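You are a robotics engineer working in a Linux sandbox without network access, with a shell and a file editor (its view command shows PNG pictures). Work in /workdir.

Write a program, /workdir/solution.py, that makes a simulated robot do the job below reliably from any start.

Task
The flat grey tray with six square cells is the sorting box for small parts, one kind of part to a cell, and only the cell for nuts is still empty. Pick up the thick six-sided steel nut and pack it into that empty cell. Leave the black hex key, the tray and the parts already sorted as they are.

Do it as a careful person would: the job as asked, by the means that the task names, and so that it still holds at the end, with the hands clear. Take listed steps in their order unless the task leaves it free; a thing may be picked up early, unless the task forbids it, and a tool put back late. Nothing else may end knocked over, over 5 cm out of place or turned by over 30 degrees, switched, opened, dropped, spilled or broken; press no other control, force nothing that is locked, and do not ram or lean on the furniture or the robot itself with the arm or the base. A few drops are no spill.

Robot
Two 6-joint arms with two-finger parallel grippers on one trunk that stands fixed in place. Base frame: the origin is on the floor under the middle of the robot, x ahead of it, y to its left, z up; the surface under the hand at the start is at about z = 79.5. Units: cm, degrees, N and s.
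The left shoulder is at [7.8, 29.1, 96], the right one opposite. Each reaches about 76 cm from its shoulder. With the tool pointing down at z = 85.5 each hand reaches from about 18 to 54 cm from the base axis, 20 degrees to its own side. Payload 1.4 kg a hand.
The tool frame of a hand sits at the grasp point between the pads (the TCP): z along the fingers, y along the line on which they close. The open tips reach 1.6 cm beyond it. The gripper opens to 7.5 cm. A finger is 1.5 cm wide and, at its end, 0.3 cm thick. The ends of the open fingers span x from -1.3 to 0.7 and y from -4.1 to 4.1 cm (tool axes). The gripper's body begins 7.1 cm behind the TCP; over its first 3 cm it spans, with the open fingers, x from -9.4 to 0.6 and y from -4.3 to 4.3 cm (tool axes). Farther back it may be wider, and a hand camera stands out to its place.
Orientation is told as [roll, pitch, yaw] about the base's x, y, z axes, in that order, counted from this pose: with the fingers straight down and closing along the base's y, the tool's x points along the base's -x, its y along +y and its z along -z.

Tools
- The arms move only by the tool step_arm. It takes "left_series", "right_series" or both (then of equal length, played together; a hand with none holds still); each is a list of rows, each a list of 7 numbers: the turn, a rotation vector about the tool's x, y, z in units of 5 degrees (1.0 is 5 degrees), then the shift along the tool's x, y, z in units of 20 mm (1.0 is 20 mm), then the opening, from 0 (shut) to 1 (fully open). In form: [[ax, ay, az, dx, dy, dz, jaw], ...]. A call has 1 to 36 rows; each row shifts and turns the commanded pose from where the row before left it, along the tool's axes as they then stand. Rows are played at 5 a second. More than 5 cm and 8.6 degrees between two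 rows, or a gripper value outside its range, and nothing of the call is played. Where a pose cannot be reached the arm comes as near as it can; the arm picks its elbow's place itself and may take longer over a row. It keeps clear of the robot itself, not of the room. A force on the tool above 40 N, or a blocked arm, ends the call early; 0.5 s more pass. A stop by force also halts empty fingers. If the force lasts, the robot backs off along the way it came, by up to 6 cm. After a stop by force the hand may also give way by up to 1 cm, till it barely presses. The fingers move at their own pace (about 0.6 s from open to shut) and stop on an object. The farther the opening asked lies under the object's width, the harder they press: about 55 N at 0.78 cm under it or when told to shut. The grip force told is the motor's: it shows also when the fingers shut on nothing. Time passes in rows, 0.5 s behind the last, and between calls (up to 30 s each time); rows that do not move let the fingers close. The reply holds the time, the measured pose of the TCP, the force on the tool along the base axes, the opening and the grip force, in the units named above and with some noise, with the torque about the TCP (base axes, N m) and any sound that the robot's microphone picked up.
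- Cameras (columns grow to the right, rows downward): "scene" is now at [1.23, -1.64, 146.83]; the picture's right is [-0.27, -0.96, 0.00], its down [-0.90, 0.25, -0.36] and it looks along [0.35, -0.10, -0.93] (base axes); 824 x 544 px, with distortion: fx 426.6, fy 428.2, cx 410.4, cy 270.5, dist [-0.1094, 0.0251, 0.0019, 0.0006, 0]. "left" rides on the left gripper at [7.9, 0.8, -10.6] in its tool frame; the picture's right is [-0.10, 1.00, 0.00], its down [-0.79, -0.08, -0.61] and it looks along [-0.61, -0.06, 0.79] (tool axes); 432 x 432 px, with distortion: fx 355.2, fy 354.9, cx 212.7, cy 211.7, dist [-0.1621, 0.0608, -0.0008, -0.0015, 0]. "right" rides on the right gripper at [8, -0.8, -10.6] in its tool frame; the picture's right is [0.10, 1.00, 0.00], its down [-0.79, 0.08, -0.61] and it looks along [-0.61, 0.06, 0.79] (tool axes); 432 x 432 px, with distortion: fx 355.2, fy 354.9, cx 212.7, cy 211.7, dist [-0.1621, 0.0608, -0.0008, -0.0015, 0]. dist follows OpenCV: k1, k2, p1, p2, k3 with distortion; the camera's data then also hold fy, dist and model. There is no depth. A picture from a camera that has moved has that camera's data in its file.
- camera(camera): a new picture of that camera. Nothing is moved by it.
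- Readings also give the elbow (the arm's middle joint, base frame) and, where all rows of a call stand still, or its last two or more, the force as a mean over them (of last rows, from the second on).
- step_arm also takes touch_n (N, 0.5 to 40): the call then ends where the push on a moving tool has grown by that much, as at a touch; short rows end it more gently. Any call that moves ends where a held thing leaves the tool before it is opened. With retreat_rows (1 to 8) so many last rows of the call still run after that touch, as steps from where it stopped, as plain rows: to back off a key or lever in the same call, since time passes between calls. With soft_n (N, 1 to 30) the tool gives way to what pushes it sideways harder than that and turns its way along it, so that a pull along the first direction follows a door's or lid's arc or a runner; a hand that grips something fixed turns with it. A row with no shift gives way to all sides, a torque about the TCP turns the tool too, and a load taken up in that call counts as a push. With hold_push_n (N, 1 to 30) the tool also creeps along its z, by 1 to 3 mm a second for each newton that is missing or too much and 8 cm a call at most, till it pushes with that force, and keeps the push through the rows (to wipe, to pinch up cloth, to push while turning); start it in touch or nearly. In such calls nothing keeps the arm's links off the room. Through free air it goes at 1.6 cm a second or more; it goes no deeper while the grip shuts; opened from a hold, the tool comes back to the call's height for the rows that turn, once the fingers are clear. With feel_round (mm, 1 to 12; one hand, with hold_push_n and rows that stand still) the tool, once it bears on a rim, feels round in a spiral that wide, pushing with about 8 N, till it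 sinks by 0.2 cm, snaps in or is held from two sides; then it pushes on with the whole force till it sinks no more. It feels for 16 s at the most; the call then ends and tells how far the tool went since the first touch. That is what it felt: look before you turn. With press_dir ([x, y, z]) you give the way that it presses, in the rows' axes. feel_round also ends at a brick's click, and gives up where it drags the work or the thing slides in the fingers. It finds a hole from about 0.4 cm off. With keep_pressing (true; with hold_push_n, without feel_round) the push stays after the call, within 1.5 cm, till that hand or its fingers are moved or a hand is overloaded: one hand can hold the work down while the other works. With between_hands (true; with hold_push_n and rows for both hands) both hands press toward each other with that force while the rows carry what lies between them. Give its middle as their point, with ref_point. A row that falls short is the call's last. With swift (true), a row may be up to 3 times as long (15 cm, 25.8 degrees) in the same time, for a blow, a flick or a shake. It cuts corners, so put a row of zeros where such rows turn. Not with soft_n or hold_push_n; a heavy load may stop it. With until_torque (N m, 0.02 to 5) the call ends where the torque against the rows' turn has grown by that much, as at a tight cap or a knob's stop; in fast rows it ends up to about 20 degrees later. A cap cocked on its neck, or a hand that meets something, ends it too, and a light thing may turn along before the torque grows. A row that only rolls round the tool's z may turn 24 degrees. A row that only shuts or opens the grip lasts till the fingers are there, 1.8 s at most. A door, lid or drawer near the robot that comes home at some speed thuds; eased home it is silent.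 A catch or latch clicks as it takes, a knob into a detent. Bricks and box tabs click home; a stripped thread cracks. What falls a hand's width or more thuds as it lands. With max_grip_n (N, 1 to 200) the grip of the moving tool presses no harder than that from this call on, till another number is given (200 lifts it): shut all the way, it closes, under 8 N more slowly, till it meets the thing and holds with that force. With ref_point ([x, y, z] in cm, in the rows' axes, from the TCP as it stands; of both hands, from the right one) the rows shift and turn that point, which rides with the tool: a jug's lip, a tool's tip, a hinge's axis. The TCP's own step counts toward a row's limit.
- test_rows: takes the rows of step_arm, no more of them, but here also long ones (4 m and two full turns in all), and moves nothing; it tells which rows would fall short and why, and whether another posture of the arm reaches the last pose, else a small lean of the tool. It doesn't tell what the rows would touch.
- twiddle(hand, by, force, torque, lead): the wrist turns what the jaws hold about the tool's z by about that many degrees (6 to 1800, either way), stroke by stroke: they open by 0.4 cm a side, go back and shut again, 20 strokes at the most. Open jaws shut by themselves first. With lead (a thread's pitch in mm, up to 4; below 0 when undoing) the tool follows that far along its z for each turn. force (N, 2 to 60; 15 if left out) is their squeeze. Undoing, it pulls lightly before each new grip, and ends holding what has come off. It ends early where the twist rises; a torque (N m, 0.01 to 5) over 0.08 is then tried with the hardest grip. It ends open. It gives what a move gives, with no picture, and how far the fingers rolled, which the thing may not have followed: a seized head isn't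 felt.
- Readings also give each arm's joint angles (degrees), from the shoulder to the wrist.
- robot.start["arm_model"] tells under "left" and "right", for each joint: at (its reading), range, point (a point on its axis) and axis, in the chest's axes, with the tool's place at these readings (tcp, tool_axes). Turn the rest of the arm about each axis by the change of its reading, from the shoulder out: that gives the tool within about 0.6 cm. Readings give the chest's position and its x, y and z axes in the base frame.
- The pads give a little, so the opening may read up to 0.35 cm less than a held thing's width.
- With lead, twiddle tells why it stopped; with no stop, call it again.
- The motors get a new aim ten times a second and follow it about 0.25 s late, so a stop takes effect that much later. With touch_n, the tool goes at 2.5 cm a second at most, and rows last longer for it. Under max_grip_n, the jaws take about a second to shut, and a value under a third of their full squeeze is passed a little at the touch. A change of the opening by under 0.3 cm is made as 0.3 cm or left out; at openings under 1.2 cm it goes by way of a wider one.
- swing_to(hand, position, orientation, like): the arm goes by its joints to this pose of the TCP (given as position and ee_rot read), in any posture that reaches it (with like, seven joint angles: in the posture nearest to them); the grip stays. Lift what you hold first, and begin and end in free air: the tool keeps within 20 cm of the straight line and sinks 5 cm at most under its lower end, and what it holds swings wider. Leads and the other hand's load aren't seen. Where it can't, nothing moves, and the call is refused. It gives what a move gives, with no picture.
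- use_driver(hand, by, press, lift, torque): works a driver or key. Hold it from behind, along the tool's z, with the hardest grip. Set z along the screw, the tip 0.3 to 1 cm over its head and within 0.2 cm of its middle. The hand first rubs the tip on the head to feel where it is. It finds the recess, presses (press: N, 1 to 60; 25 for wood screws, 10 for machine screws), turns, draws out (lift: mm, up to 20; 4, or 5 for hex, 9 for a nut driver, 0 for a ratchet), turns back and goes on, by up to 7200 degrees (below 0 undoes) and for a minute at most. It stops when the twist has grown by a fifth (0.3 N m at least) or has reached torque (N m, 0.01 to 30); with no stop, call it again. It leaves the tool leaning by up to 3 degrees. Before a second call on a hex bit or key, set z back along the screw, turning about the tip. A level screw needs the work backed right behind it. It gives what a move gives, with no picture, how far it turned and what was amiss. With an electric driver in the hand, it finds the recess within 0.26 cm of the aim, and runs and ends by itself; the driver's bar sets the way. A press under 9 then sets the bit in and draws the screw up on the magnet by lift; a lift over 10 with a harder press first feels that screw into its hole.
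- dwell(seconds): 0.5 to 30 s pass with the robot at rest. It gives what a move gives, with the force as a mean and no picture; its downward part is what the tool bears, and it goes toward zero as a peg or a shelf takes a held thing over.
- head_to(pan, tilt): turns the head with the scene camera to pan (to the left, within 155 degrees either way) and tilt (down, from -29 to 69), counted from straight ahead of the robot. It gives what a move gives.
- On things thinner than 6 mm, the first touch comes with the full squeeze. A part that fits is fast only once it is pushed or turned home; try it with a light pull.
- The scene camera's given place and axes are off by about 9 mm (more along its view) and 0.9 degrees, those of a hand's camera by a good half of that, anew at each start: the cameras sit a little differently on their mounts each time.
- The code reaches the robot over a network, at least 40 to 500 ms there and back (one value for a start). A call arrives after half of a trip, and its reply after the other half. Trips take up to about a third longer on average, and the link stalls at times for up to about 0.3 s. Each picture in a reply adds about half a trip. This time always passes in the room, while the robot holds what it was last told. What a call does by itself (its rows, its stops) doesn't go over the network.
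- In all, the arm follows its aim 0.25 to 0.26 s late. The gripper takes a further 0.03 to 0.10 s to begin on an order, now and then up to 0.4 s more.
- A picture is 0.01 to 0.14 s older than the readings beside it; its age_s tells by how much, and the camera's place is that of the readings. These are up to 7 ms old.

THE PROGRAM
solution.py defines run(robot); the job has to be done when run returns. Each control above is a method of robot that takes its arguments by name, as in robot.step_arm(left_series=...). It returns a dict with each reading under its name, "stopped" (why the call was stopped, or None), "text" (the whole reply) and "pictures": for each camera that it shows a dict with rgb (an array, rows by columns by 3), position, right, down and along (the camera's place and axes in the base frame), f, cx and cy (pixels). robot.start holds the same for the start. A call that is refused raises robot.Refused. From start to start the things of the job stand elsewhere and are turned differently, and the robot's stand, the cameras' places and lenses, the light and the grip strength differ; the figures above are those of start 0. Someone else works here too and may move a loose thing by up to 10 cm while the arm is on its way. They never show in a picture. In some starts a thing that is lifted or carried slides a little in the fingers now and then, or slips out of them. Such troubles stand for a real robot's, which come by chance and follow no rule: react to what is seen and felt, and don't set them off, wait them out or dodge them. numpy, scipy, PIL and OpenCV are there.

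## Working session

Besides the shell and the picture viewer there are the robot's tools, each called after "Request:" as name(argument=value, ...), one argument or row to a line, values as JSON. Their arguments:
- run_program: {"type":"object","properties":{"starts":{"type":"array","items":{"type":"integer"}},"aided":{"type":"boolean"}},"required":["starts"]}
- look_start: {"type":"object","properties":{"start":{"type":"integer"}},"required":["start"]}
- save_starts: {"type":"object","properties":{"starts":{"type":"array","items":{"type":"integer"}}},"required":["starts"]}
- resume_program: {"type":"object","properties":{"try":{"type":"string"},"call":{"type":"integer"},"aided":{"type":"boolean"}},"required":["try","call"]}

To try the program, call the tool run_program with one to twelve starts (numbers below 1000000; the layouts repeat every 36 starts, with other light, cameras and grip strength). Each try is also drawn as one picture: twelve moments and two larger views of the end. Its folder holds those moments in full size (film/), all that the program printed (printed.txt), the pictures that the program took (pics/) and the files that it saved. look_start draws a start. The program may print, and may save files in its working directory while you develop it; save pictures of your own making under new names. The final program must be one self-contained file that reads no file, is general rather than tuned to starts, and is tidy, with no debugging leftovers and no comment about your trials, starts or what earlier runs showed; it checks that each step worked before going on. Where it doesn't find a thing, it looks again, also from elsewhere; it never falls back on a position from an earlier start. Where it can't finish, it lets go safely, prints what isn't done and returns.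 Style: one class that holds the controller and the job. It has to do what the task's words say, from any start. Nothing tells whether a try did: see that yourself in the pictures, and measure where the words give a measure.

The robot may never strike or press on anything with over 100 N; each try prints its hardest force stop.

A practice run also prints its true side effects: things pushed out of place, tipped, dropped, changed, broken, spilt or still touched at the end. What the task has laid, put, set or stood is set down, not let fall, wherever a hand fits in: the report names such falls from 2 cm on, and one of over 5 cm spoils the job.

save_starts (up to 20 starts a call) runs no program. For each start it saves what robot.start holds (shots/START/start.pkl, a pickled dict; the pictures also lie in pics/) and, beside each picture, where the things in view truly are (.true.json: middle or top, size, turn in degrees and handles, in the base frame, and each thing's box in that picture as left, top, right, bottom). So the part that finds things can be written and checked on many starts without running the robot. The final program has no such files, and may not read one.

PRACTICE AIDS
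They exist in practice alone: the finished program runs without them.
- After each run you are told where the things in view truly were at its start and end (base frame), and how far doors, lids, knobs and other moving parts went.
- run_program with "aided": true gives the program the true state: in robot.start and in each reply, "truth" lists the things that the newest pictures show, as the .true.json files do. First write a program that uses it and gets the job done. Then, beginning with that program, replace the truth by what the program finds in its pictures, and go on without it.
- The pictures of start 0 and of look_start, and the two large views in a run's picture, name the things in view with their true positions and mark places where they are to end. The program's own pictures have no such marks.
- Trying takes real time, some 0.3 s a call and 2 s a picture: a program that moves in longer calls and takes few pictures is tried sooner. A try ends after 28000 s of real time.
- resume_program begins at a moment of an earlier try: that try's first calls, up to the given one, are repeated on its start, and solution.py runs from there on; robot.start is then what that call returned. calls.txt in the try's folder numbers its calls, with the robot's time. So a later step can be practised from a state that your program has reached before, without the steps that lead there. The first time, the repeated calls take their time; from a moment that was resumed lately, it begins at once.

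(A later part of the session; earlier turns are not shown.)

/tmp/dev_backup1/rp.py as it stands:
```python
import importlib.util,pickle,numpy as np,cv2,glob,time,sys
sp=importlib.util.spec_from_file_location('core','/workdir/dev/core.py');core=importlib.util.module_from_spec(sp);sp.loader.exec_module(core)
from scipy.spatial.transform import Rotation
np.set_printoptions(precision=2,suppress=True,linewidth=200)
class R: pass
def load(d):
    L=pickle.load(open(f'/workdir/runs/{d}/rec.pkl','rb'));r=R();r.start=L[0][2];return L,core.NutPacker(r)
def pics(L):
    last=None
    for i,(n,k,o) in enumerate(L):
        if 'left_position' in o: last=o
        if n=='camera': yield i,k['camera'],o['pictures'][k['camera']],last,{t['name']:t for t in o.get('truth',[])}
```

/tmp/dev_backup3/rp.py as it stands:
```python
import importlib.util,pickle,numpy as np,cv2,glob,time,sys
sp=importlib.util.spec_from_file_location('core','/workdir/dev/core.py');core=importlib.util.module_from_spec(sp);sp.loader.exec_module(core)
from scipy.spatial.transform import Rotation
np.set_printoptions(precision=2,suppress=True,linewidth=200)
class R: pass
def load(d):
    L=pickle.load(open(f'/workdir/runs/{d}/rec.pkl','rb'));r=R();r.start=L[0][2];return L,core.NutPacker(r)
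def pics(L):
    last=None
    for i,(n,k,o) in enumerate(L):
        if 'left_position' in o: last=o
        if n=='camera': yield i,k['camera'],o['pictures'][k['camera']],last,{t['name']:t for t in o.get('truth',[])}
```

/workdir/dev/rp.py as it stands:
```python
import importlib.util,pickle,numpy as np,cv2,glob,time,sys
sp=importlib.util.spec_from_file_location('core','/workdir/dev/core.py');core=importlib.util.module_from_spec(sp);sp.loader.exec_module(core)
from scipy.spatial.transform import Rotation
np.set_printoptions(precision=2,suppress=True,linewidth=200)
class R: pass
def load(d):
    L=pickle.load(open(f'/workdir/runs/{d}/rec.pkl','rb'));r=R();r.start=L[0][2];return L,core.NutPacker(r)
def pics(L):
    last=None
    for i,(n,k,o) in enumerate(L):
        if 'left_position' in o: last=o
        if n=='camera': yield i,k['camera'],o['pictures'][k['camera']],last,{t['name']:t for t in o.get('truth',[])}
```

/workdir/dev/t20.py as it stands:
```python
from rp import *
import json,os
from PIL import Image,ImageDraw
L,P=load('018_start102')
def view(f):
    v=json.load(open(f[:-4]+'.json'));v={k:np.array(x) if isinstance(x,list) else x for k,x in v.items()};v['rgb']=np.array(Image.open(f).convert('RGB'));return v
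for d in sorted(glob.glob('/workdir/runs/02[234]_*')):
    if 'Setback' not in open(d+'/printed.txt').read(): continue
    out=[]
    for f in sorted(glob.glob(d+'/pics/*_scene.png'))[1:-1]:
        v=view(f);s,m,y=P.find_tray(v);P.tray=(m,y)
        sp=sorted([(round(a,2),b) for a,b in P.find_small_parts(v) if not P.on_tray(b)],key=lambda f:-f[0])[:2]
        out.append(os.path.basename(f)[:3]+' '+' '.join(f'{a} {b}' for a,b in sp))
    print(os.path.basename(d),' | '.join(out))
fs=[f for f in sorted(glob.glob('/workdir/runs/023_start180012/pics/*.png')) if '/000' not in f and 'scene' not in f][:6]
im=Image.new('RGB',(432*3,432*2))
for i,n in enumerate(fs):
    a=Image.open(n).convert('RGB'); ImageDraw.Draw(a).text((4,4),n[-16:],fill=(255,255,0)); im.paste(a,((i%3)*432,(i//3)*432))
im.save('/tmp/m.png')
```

View /tmp/m.png

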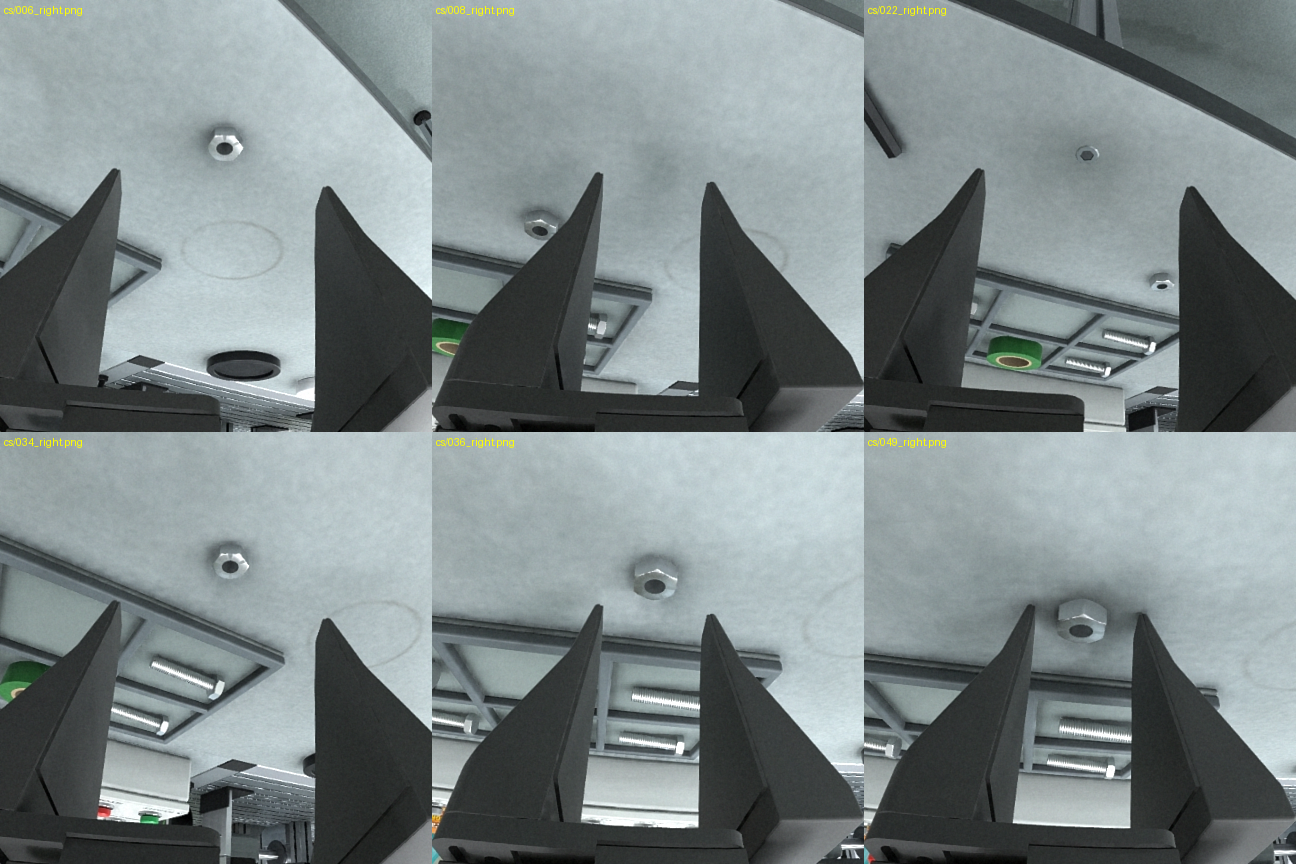

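Request:
run_program(
  starts=[7218,21619,43220,86421,129622,216023,288024,396025,468026,612027,828028,972029],
)

```text
start 7218: the program ran to its end; ended at 48 s after 37 calls; force stops 0; side effects: none; picture: runs/024_start7218/film.png
truly, at the start (base frame, cm): nut middle [39.9, -4.5, 79.9], turned -149.0 degrees; middle front tray well top [60.3, -11.3, 79.8], turned -90.0 degrees; hex key middle [57.5, -30.8, 79.9], turned 177.0 degrees; bolt middle [60.2, -20.5, 80.8], turned -90.0 degrees; bolt middle [60.3, -1.9, 80.8], turned -90.0 degrees; six-well puck tray middle [65.0, -11.3, 80.1], turned -90.0 degrees; bolt middle [69.8, -20.5, 80.8], turned -90.0 degrees; insulating tape middle [69.8, -11.3, 80.8], turned -90.0 degrees
truly, at the end (base frame, cm): nut middle [60.7, -11.2, 80.3], turned -159.0 degrees; middle front tray well top [60.3, -11.3, 79.8], turned -90.0 degrees; hex key middle [57.5, -30.8, 79.9], turned 177.0 degrees
truly, parts that move: reset button slides from 0 (shut) to 4 (open) mm: -0 at the start, -0 to -0 on the way, -0 at the end; stop button slides from 0 (shut) to 4 (open) mm: -0 at the start, -0 to -0 on the way, -0 at the end; start button slides from 0 (shut) to 4 (open) mm: -0 at the start, -0 to -0 on the way, -0 at the end; jog button slides from 0 (shut) to 4 (open) mm: -0 at the start, -0 to -0 on the way, -0 at the end; read button slides from 0 (shut) to 4 (open) mm: -0 at the start, -0 to -0 on the way, -0 at the end; zero button slides from 0 (shut) to 4 (open) mm: -0 at the start, -0 to -0 on the way, -0 at the end
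Done: the nut lies in the tray's empty cell.

start 21619: the program ran to its end; ended at 51 s after 38 calls; force stops 0; side effects: none; picture: runs/024_start21619/film.png
truly, at the start (base frame, cm): nut middle [45.1, 18.2, 79.9], turned 108.0 degrees; middle front tray well top [61.2, 5.0, 79.8], turned -90.0 degrees; hex key middle [45.4, 2.3, 79.9], turned -9.0 degrees; bolt middle [61.2, 14.4, 80.8], turned -90.0 degrees; bolt middle [61.1, -4.2, 80.8], turned -90.0 degrees
truly, at the end (base frame, cm): nut middle [60.8, 5.2, 80.3], turned 93.0 degrees; middle front tray well top [61.2, 5.0, 79.8], turned -90.0 degrees; hex key middle [45.4, 2.3, 79.9], turned -9.0 degrees
truly, parts that move: start button slides from 0 (shut) to 4 (open) mm: -0 at the start, -0 to -0 on the way, -0 at the end; reset button slides from 0 (shut) to 4 (open) mm: -0 at the start, -0 to -0 on the way, -0 at the end; stop button slides from 0 (shut) to 4 (open) mm: -0 at the start, -0 to -0 on the way, -0 at the end; jog button slides from 0 (shut) to 4 (open) mm: -0 at the start, -0 to -0 on the way, -0 at the end; read button slides from 0 (shut) to 4 (open) mm: -0 at the start, -0 to -0 on the way, -0 at the end
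Done: the nut lies in the tray's empty cell.

start 43220: the program ran to its end; ended at 73 s after 51 calls; force stops 0; side effects: none; picture: runs/024_start43220/film.png
truly, at the start (base frame, cm): nut middle [43.2, 11.5, 79.9], turned -73.0 degrees; middle front tray well top [56.2, -5.0, 79.8], turned -90.0 degrees; hex key middle [45.7, -22.6, 79.9], turned -76.0 degrees; bolt middle [56.1, -14.2, 80.8], turned -90.0 degrees; bolt middle [56.2, 4.4, 80.8], turned -90.0 degrees; six-well puck tray middle [60.9, -5.0, 80.1], turned -90.0 degrees
truly, at the end (base frame, cm): nut middle [55.6, -4.5, 80.3], turned -96.0 degrees; middle front tray well top [56.2, -5.0, 79.8], turned -90.0 degrees; hex key middle [45.7, -22.6, 79.9], turned -76.0 degrees
truly, parts that move: stop button slides from 0 (shut) to 4 (open) mm: -0 at the start, -0 to -0 on the way, -0 at the end; reset button slides from 0 (shut) to 4 (open) mm: -0 at the start, -0 to -0 on the way, -0 at the end; start button slides from 0 (shut) to 4 (open) mm: -0 at the start, -0 to -0 on the way, -0 at the end; jog button slides from 0 (shut) to 4 (open) mm: -0 at the start, -0 to -0 on the way, -0 at the end; read button slides from 0 (shut) to 4 (open) mm: -0 at the start, -0 to -0 on the way, -0 at the end
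Done: the nut lies in the tray's empty cell.

start 86421: the program ran to its end; ended at 77 s after 46 calls; force stops 0; side effects: none; picture: runs/024_start86421/film.png
truly, at the start (base frame, cm): nut middle [41.8, 4.3, 79.9], turned -166.0 degrees; middle front tray well top [50.4, 0.0, 79.8], turned -90.0 degrees; hex key middle [39.5, -22.2, 79.9], turned -15.0 degrees; bolt middle [50.4, 9.4, 80.8], turned -90.0 degrees; bolt middle [50.3, -9.2, 80.8], turned -90.0 degrees; six-well puck tray middle [55.1, 0.0, 80.1], turned -90.0 degrees; bolt middle [59.9, 9.2, 80.8], turned -90.0 degrees; insulating tape middle [59.9, 0.0, 80.8], turned -90.0 degrees; bolt middle [59.9, -9.2, 80.8], turned -90.0 degrees; puck carrier middle [64.5, 29.0, 80.1], turned -90.0 degrees
truly, at the end (base frame, cm): nut middle [50.3, -0.1, 80.3], turned -152.0 degrees; middle front tray well top [50.4, 0.0, 79.8], turned -90.0 degrees; hex key middle [39.5, -22.2, 79.9], turned -15.0 degrees; bolt middle [50.4, 9.4, 80.8], turned -90.0 degrees; bolt middle [50.3, -9.2, 80.8], turned -90.0 degrees
truly, parts that move: start button slides from 0 (shut) to 4 (open) mm: -0 at the start, -0 to -0 on the way, -0 at the end; stop button slides from 0 (shut) to 4 (open) mm: -0 at the start, -0 to -0 on the way, -0 at the end; reset button slides from 0 (shut) to 4 (open) mm: -0 at the start, -0 to -0 on the way, -0 at the end; jog button slides from 0 (shut) to 4 (open) mm: -0 at the start, -0 to -0 on the way, -0 at the end; read button slides from 0 (shut) to 4 (open) mm: -0 at the start, -0 to -0 on the way, -0 at the end
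Setback: no nut lies where it was expected.
Done: the nut lies in the tray's empty cell.

start 129622: the program ran to its end; ended at 78 s after 46 calls; force stops 0; side effects: none; picture: runs/024_start129622/film.png
truly, at the start (base frame, cm): nut middle [42.6, 9.3, 79.9], turned -166.0 degrees; middle front tray well top [57.6, 5.0, 79.8], turned -90.0 degrees; hex key middle [46.3, -12.9, 79.9], turned -97.0 degrees; bolt middle [57.6, 14.4, 80.8], turned -90.0 degrees; bolt middle [57.5, -4.2, 80.8], turned -90.0 degrees; six-well puck tray middle [62.3, 5.0, 80.1], turned -90.0 degrees; bolt middle [67.1, 14.2, 80.8], turned -90.0 degrees; insulating tape middle [67.1, 5.0, 80.8], turned -90.0 degrees
truly, at the end (base frame, cm): nut middle [57.5, 5.2, 80.3], turned 151.0 degrees; middle front tray well top [57.6, 5.0, 79.8], turned -90.0 degrees; hex key middle [46.3, -12.9, 79.9], turned -97.0 degrees
truly, parts that move: reset button slides from 0 (shut) to 4 (open) mm: -0 at the start, -0 to -0 on the way, -0 at the end; stop button slides from 0 (shut) to 4 (open) mm: -0 at the start, -0 to -0 on the way, -0 at the end; jog button slides from 0 (shut) to 4 (open) mm: -0 at the start, -0 to -0 on the way, -0 at the end; start button slides from 0 (shut) to 4 (open) mm: -0 at the start, -0 to -0 on the way, -0 at the end; read button slides from 0 (shut) to 4 (open) mm: -0 at the start, -0 to -0 on the way, -0 at the end
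Setback: no nut lies where it was expected.
Done: the nut lies in the tray's empty cell.

start 216023: the program ran to its end; ended at 69 s after 46 calls; force stops 0; side effects: none; picture: runs/024_start216023/film.png
truly, at the start (base frame, cm): nut middle [42.8, -0.9, 79.9], turned -9.0 degrees; middle front tray well top [55.7, 0.0, 79.8], turned -90.0 degrees; hex key middle [41.8, -11.9, 79.9], turned -125.0 degrees; bolt middle [55.6, -9.2, 80.8], turned -90.0 degrees; bolt middle [55.7, 9.4, 80.8], turned -90.0 degrees; six-well puck tray middle [60.4, 0.0, 80.1], turned -90.0 degrees; bolt middle [65.2, -9.2, 80.8], turned -90.0 degrees; bolt middle [65.2, 9.2, 80.8], turned -90.0 degrees; insulating tape middle [65.2, 0.0, 80.8], turned -90.0 degrees
truly, at the end (base frame, cm): nut middle [55.3, 0.2, 80.3], turned -29.0 degrees; middle front tray well top [55.7, 0.2, 79.8], turned -90.0 degrees; hex key middle [41.8, -11.9, 79.9], turned -125.0 degrees
truly, parts that move: reset button slides from 0 (shut) to 4 (open) mm: -0 at the start, -0 to -0 on the way, -0 at the end; jog button slides from 0 (shut) to 4 (open) mm: -0 at the start, -0 to -0 on the way, -0 at the end; stop button slides from 0 (shut) to 4 (open) mm: -0 at the start, -0 to -0 on the way, -0 at the end; read button slides from 0 (shut) to 4 (open) mm: -0 at the start, -0 to -0 on the way, -0 at the end; start button slides from 0 (shut) to 4 (open) mm: -0 at the start, -0 to -0 on the way, -0 at the end
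Setback: no nut lies where it was expected.
Done: the nut lies in the tray's empty cell.

start 288024: the program ran to its end; ended at 62 s after 37 calls; force stops 0; side effects: none; picture: runs/024_start288024/film.png
truly, at the start (base frame, cm): nut middle [35.9, 6.9, 79.9], turned -75.0 degrees; middle front tray well top [49.5, 0.0, 79.8], turned -90.0 degrees; hex key middle [35.0, -19.6, 79.9], turned -80.0 degrees; bolt middle [49.5, 9.4, 80.8], turned -90.0 degrees; bolt middle [49.4, -9.2, 80.8], turned -90.0 degrees; six-well puck tray middle [54.2, 0.0, 80.1], turned -90.0 degrees; bolt middle [59.0, 9.2, 80.8], turned -90.0 degrees; insulating tape middle [59.0, 0.0, 80.8], turned -90.0 degrees; bolt middle [59.0, -9.2, 80.8], turned -90.0 degrees; puck carrier middle [64.5, 29.0, 80.1], turned -90.0 degrees
truly, at the end (base frame, cm): nut middle [49.3, 0.1, 80.3], turned -94.0 degrees; middle front tray well top [49.5, -0.1, 79.8], turned -90.0 degrees; hex key middle [35.0, -19.6, 79.9], turned -80.0 degrees; bolt middle [49.5, 9.4, 80.8], turned -90.0 degrees; bolt middle [49.4, -9.3, 80.8], turned -90.0 degrees
truly, parts that move: start button slides from 0 (shut) to 4 (open) mm: -0 at the start, -0 to -0 on the way, -0 at the end; stop button slides from 0 (shut) to 4 (open) mm: -0 at the start, -0 to -0 on the way, -0 at the end; reset button slides from 0 (shut) to 4 (open) mm: -0 at the start, -0 to -0 on the way, -0 at the end; jog button slides from 0 (shut) to 4 (open) mm: -0 at the start, -0 to -0 on the way, -0 at the end; read button slides from 0 (shut) to 4 (open) mm: -0 at the start, -0 to -0 on the way, -0 at the end
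Done: the nut lies in the tray's empty cell.

start 396025: the program ran to its end; ended at 52 s after 36 calls; force stops 0; side effects: none; picture: runs/024_start396025/film.png
truly, at the start (base frame, cm): nut middle [55.8, 19.4, 79.9], turned 179.0 degrees; middle front tray well top [65.3, 4.8, 79.8], turned -90.0 degrees; hex key middle [55.6, -14.1, 79.9], turned -97.0 degrees; bolt middle [65.2, -4.4, 80.8], turned -90.0 degrees
truly, at the end (base frame, cm): nut middle [65.3, 5.3, 80.3], turned 160.0 degrees; middle front tray well top [65.3, 4.8, 79.8], turned -90.0 degrees; hex key middle [55.6, -14.1, 79.9], turned -97.0 degrees
truly, parts that move: start button slides from 0 (shut) to 4 (open) mm: -0 at the start, -0 to -0 on the way, -0 at the end; stop button slides from 0 (shut) to 4 (open) mm: -0 at the start, -0 to -0 on the way, -0 at the end; reset button slides from 0 (shut) to 4 (open) mm: -0 at the start, -0 to -0 on the way, -0 at the end; jog button slides from 0 (shut) to 4 (open) mm: -0 at the start, -0 to -0 on the way, -0 at the end; read button slides from 0 (shut) to 4 (open) mm: -0 at the start, -0 to -0 on the way, -0 at the end; direction switch turns from -30 (shut) to 30 (open) degrees: -30 at the start, -30 to -30 on the way, -30 at the end
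Done: the nut lies in the tray's empty cell.

start 468026: the program ran to its end; ended at 57 s after 37 calls; force stops 0; side effects: none; picture: runs/024_start468026/film.png
truly, at the start (base frame, cm): nut middle [46.6, 15.4, 79.9], turned -39.0 degrees; middle front tray well top [60.4, 0.0, 79.8], turned -90.0 degrees; hex key middle [49.0, -8.3, 79.9], turned 119.0 degrees; bolt middle [60.4, 9.4, 80.8], turned -90.0 degrees; bolt middle [60.3, -9.2, 80.8], turned -90.0 degrees
truly, at the end (base frame, cm): nut middle [59.9, 0.5, 80.3], turned -32.0 degrees; middle front tray well top [60.4, 0.0, 79.8], turned -90.0 degrees; hex key middle [49.0, -8.3, 79.9], turned 119.0 degrees
truly, parts that move: start button slides from 0 (shut) to 4 (open) mm: -0 at the start, -0 to -0 on the way, -0 at the end; stop button slides from 0 (shut) to 4 (open) mm: -0 at the start, -0 to -0 on the way, -0 at the end; reset button slides from 0 (shut) to 4 (open) mm: -0 at the start, -0 to -0 on the way, -0 at the end; jog button slides from 0 (shut) to 4 (open) mm: -0 at the start, -0 to -0 on the way, -0 at the end; read button slides from 0 (shut) to 4 (open) mm: -0 at the start, -0 to -0 on the way, -0 at the end
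Done: the nut lies in the tray's empty cell.

start 612027: the program ran to its end; ended at 76 s after 47 calls; force stops 0; side effects: none; picture: runs/024_start612027/film.png
truly, at the start (base frame, cm): nut middle [38.3, 8.9, 79.9], turned 153.0 degrees; middle front tray well top [46.2, 0.0, 79.8], turned -90.0 degrees; hex key middle [34.2, -10.6, 79.9], turned 103.0 degrees; bolt middle [46.2, 9.4, 80.8], turned -90.0 degrees; bolt middle [46.1, -9.2, 80.8], turned -90.0 degrees; bolt middle [55.7, 9.2, 80.8], turned -90.0 degrees; six-well puck tray middle [50.9, 0.0, 80.1], turned -90.0 degrees; bolt middle [55.7, -9.2, 80.8], turned -90.0 degrees; insulating tape middle [55.7, 0.0, 80.8], turned -90.0 degrees; puck carrier middle [64.5, 29.0, 80.1], turned -90.0 degrees; puck middle [64.0, 45.0, 80.4], turned -90.0 degrees
truly, at the end (base frame, cm): nut middle [45.7, 0.0, 80.3], turned 141.0 degrees; middle front tray well top [46.2, -0.1, 79.8], turned -90.0 degrees; hex key middle [34.2, -10.6, 79.9], turned 103.0 degrees; bolt middle [46.2, 9.3, 80.8], turned -90.0 degrees; bolt middle [46.1, -9.3, 80.8], turned -90.0 degrees
truly, parts that move: start button slides from 0 (shut) to 4 (open) mm: -0 at the start, -0 to -0 on the way, -0 at the end; stop button slides from 0 (shut) to 4 (open) mm: -0 at the start, -0 to -0 on the way, -0 at the end; reset button slides from 0 (shut) to 4 (open) mm: -0 at the start, -0 to -0 on the way, -0 at the end; jog button slides from 0 (shut) to 4 (open) mm: -0 at the start, -0 to -0 on the way, -0 at the end; read button slides from 0 (shut) to 4 (open) mm: -0 at the start, -0 to -0 on the way, -0 at the end
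Setback: no nut lies where it was expected.
Done: the nut lies in the tray's empty cell.

start 828028: the program ran to its end; ended at 59 s after 38 calls; force stops 0; side effects: none; picture: runs/024_start828028/film.png
truly, at the start (base frame, cm): nut middle [40.5, 13.2, 79.9], turned 94.0 degrees; middle front tray well top [55.1, 0.0, 79.8], turned -90.0 degrees; hex key middle [43.2, 4.0, 79.9], turned 108.0 degrees; bolt middle [55.1, 9.4, 80.8], turned -90.0 degrees; bolt middle [55.0, -9.2, 80.8], turned -90.0 degrees; six-well puck tray middle [59.8, 0.0, 80.1], turned -90.0 degrees; bolt middle [64.6, 9.2, 80.8], turned -90.0 degrees; bolt middle [64.6, -9.2, 80.8], turned -90.0 degrees; insulating tape middle [64.6, 0.0, 80.8], turned -90.0 degrees
truly, at the end (base frame, cm): nut middle [55.1, 0.3, 80.3], turned 92.0 degrees; middle front tray well top [55.1, 0.0, 79.8], turned -90.0 degrees; hex key middle [43.2, 4.0, 79.9], turned 108.0 degrees
truly, parts that move: start button slides from 0 (shut) to 4 (open) mm: -0 at the start, -0 to -0 on the way, -0 at the end; stop button slides from 0 (shut) to 4 (open) mm: -0 at the start, -0 to -0 on the way, -0 at the end; reset button slides from 0 (shut) to 4 (open) mm: -0 at the start, -0 to -0 on the way, -0 at the end; jog button slides from 0 (shut) to 4 (open) mm: -0 at the start, -0 to -0 on the way, -0 at the end; read button slides from 0 (shut) to 4 (open) mm: -0 at the start, -0 to -0 on the way, -0 at the end
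Done: the nut lies in the tray's empty cell.

start 972029: the program ran to its end; ended at 71 s after 49 calls; force stops 0; side effects: none; picture: runs/024_start972029/film.png
truly, at the start (base frame, cm): nut middle [39.2, 12.7, 79.9], turned 89.0 degrees; middle front tray well top [47.4, -5.0, 79.8], turned -90.0 degrees; hex key middle [35.0, -10.0, 79.9], turned -144.0 degrees; bolt middle [47.3, -14.2, 80.8], turned -90.0 degrees; bolt middle [47.4, 4.4, 80.8], turned -90.0 degrees; six-well puck tray middle [52.1, -5.0, 80.1], turned -90.0 degrees; insulating tape middle [56.9, -5.0, 80.8], turned -90.0 degrees; bolt middle [56.9, -14.2, 80.8], turned -90.0 degrees; bolt middle [56.9, 4.2, 80.8], turned -90.0 degrees; puck carrier middle [64.5, 24.0, 80.1], turned -90.0 degrees
truly, at the end (base frame, cm): nut middle [47.4, -5.0, 80.3], turned 76.0 degrees; middle front tray well top [47.4, -5.0, 79.8], turned -90.0 degrees; hex key middle [35.0, -10.0, 79.9], turned -144.0 degrees; bolt middle [47.3, -14.2, 80.8], turned -90.0 degrees; bolt middle [47.4, 4.4, 80.8], turned -90.0 degrees
truly, parts that move: start button slides from 0 (shut) to 4 (open) mm: -0 at the start, -0 to -0 on the way, -0 at the end; stop button slides from 0 (shut) to 4 (open) mm: -0 at the start, -0 to -0 on the way, -0 at the end; reset button slides from 0 (shut) to 4 (open) mm: -0 at the start, -0 to -0 on the way, -0 at the end; jog button slides from 0 (shut) to 4 (open) mm: -0 at the start, -0 to -0 on the way, -0 at the end; read button slides from 0 (shut) to 4 (open) mm: -0 at the start, -0 to -0 on the way, -0 at the end
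Done: the nut lies in the tray's empty cell.
```

```bash
cd /workdir/dev; python3 t20.py | grep ^024; cmp ../solution.py /tmp/final_v2.py && cmp ../solution.py ../runs/024_start972029/solution.py && echo "final file = tested file"; grep -l Setback ../runs/02[234]_*/printed.txt | wc -l; grep -h "Setback" ../runs/02[234]_*/printed.txt | sort | uniq -c
```

```text
024_start129622 003 0.9 [40.7  7.5] 0.17 [43.55 -8.4 ] | 013 0.62 [46.7   1.95] 0.17 [43.55 -8.4 ]
024_start216023 003 0.49 [43.4 -2.1] 0.1 [ 41.15 -18.3 ] | 013 0.46 [47.45  1.2 ] 0.1 [ 41.15 -18.3 ]
024_start612027 003 0.62 [38.45  8.1 ] | 013 0.62 [36.35 17.4 ]
024_start86421 003 0.83 [41.6   6.15] 0.26 [ 35.45 -10.2 ] | 014 0.86 [39.95 14.1 ] 0.26 [ 35.45 -10.2 ]
final file = tested file
10
     11 Setback: no nut lies where it was expected.
```

View /workdir/runs/024_start972029/film.png

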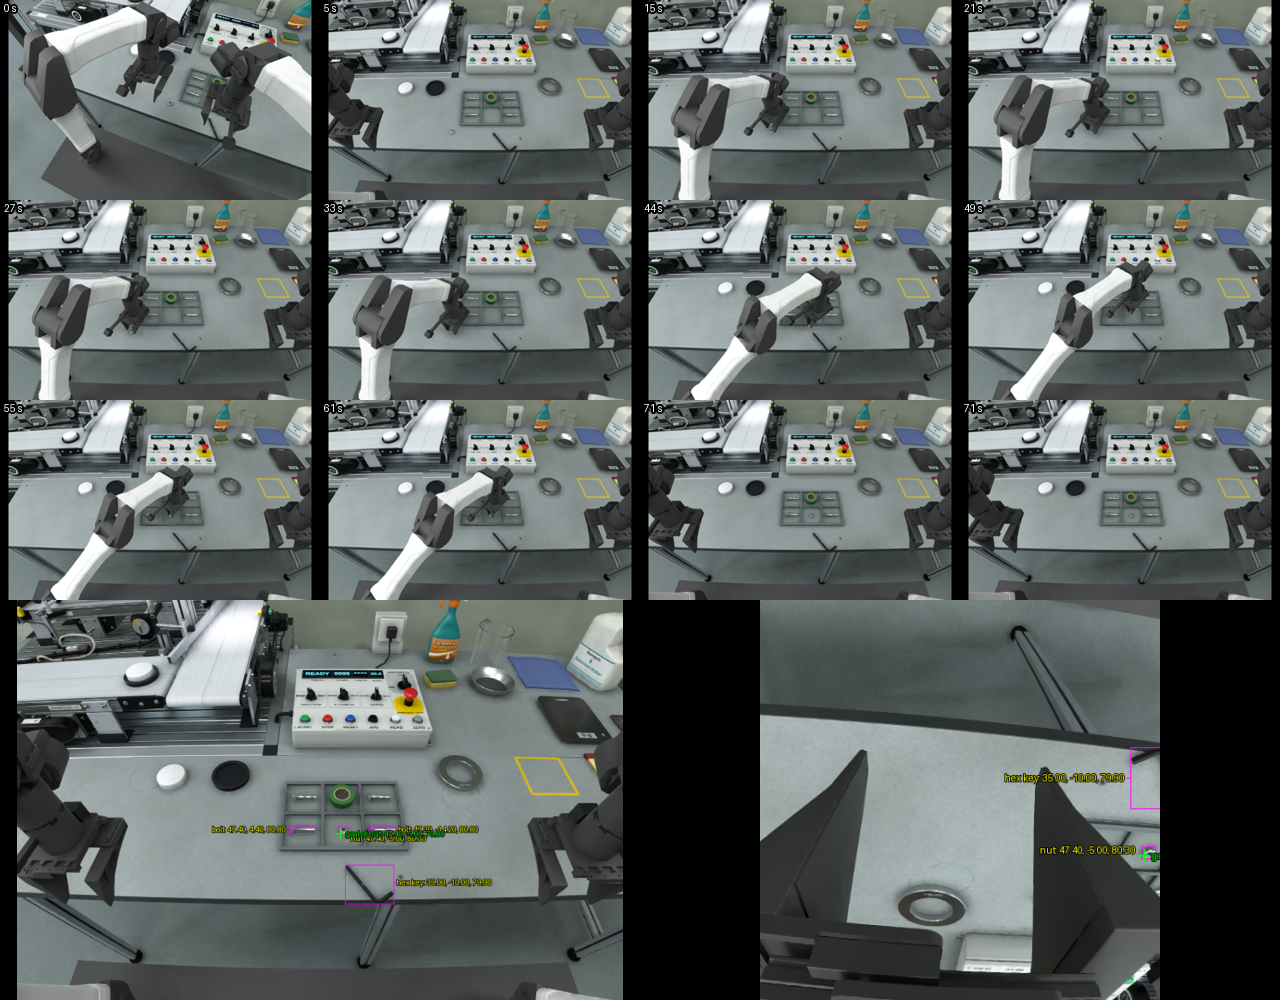

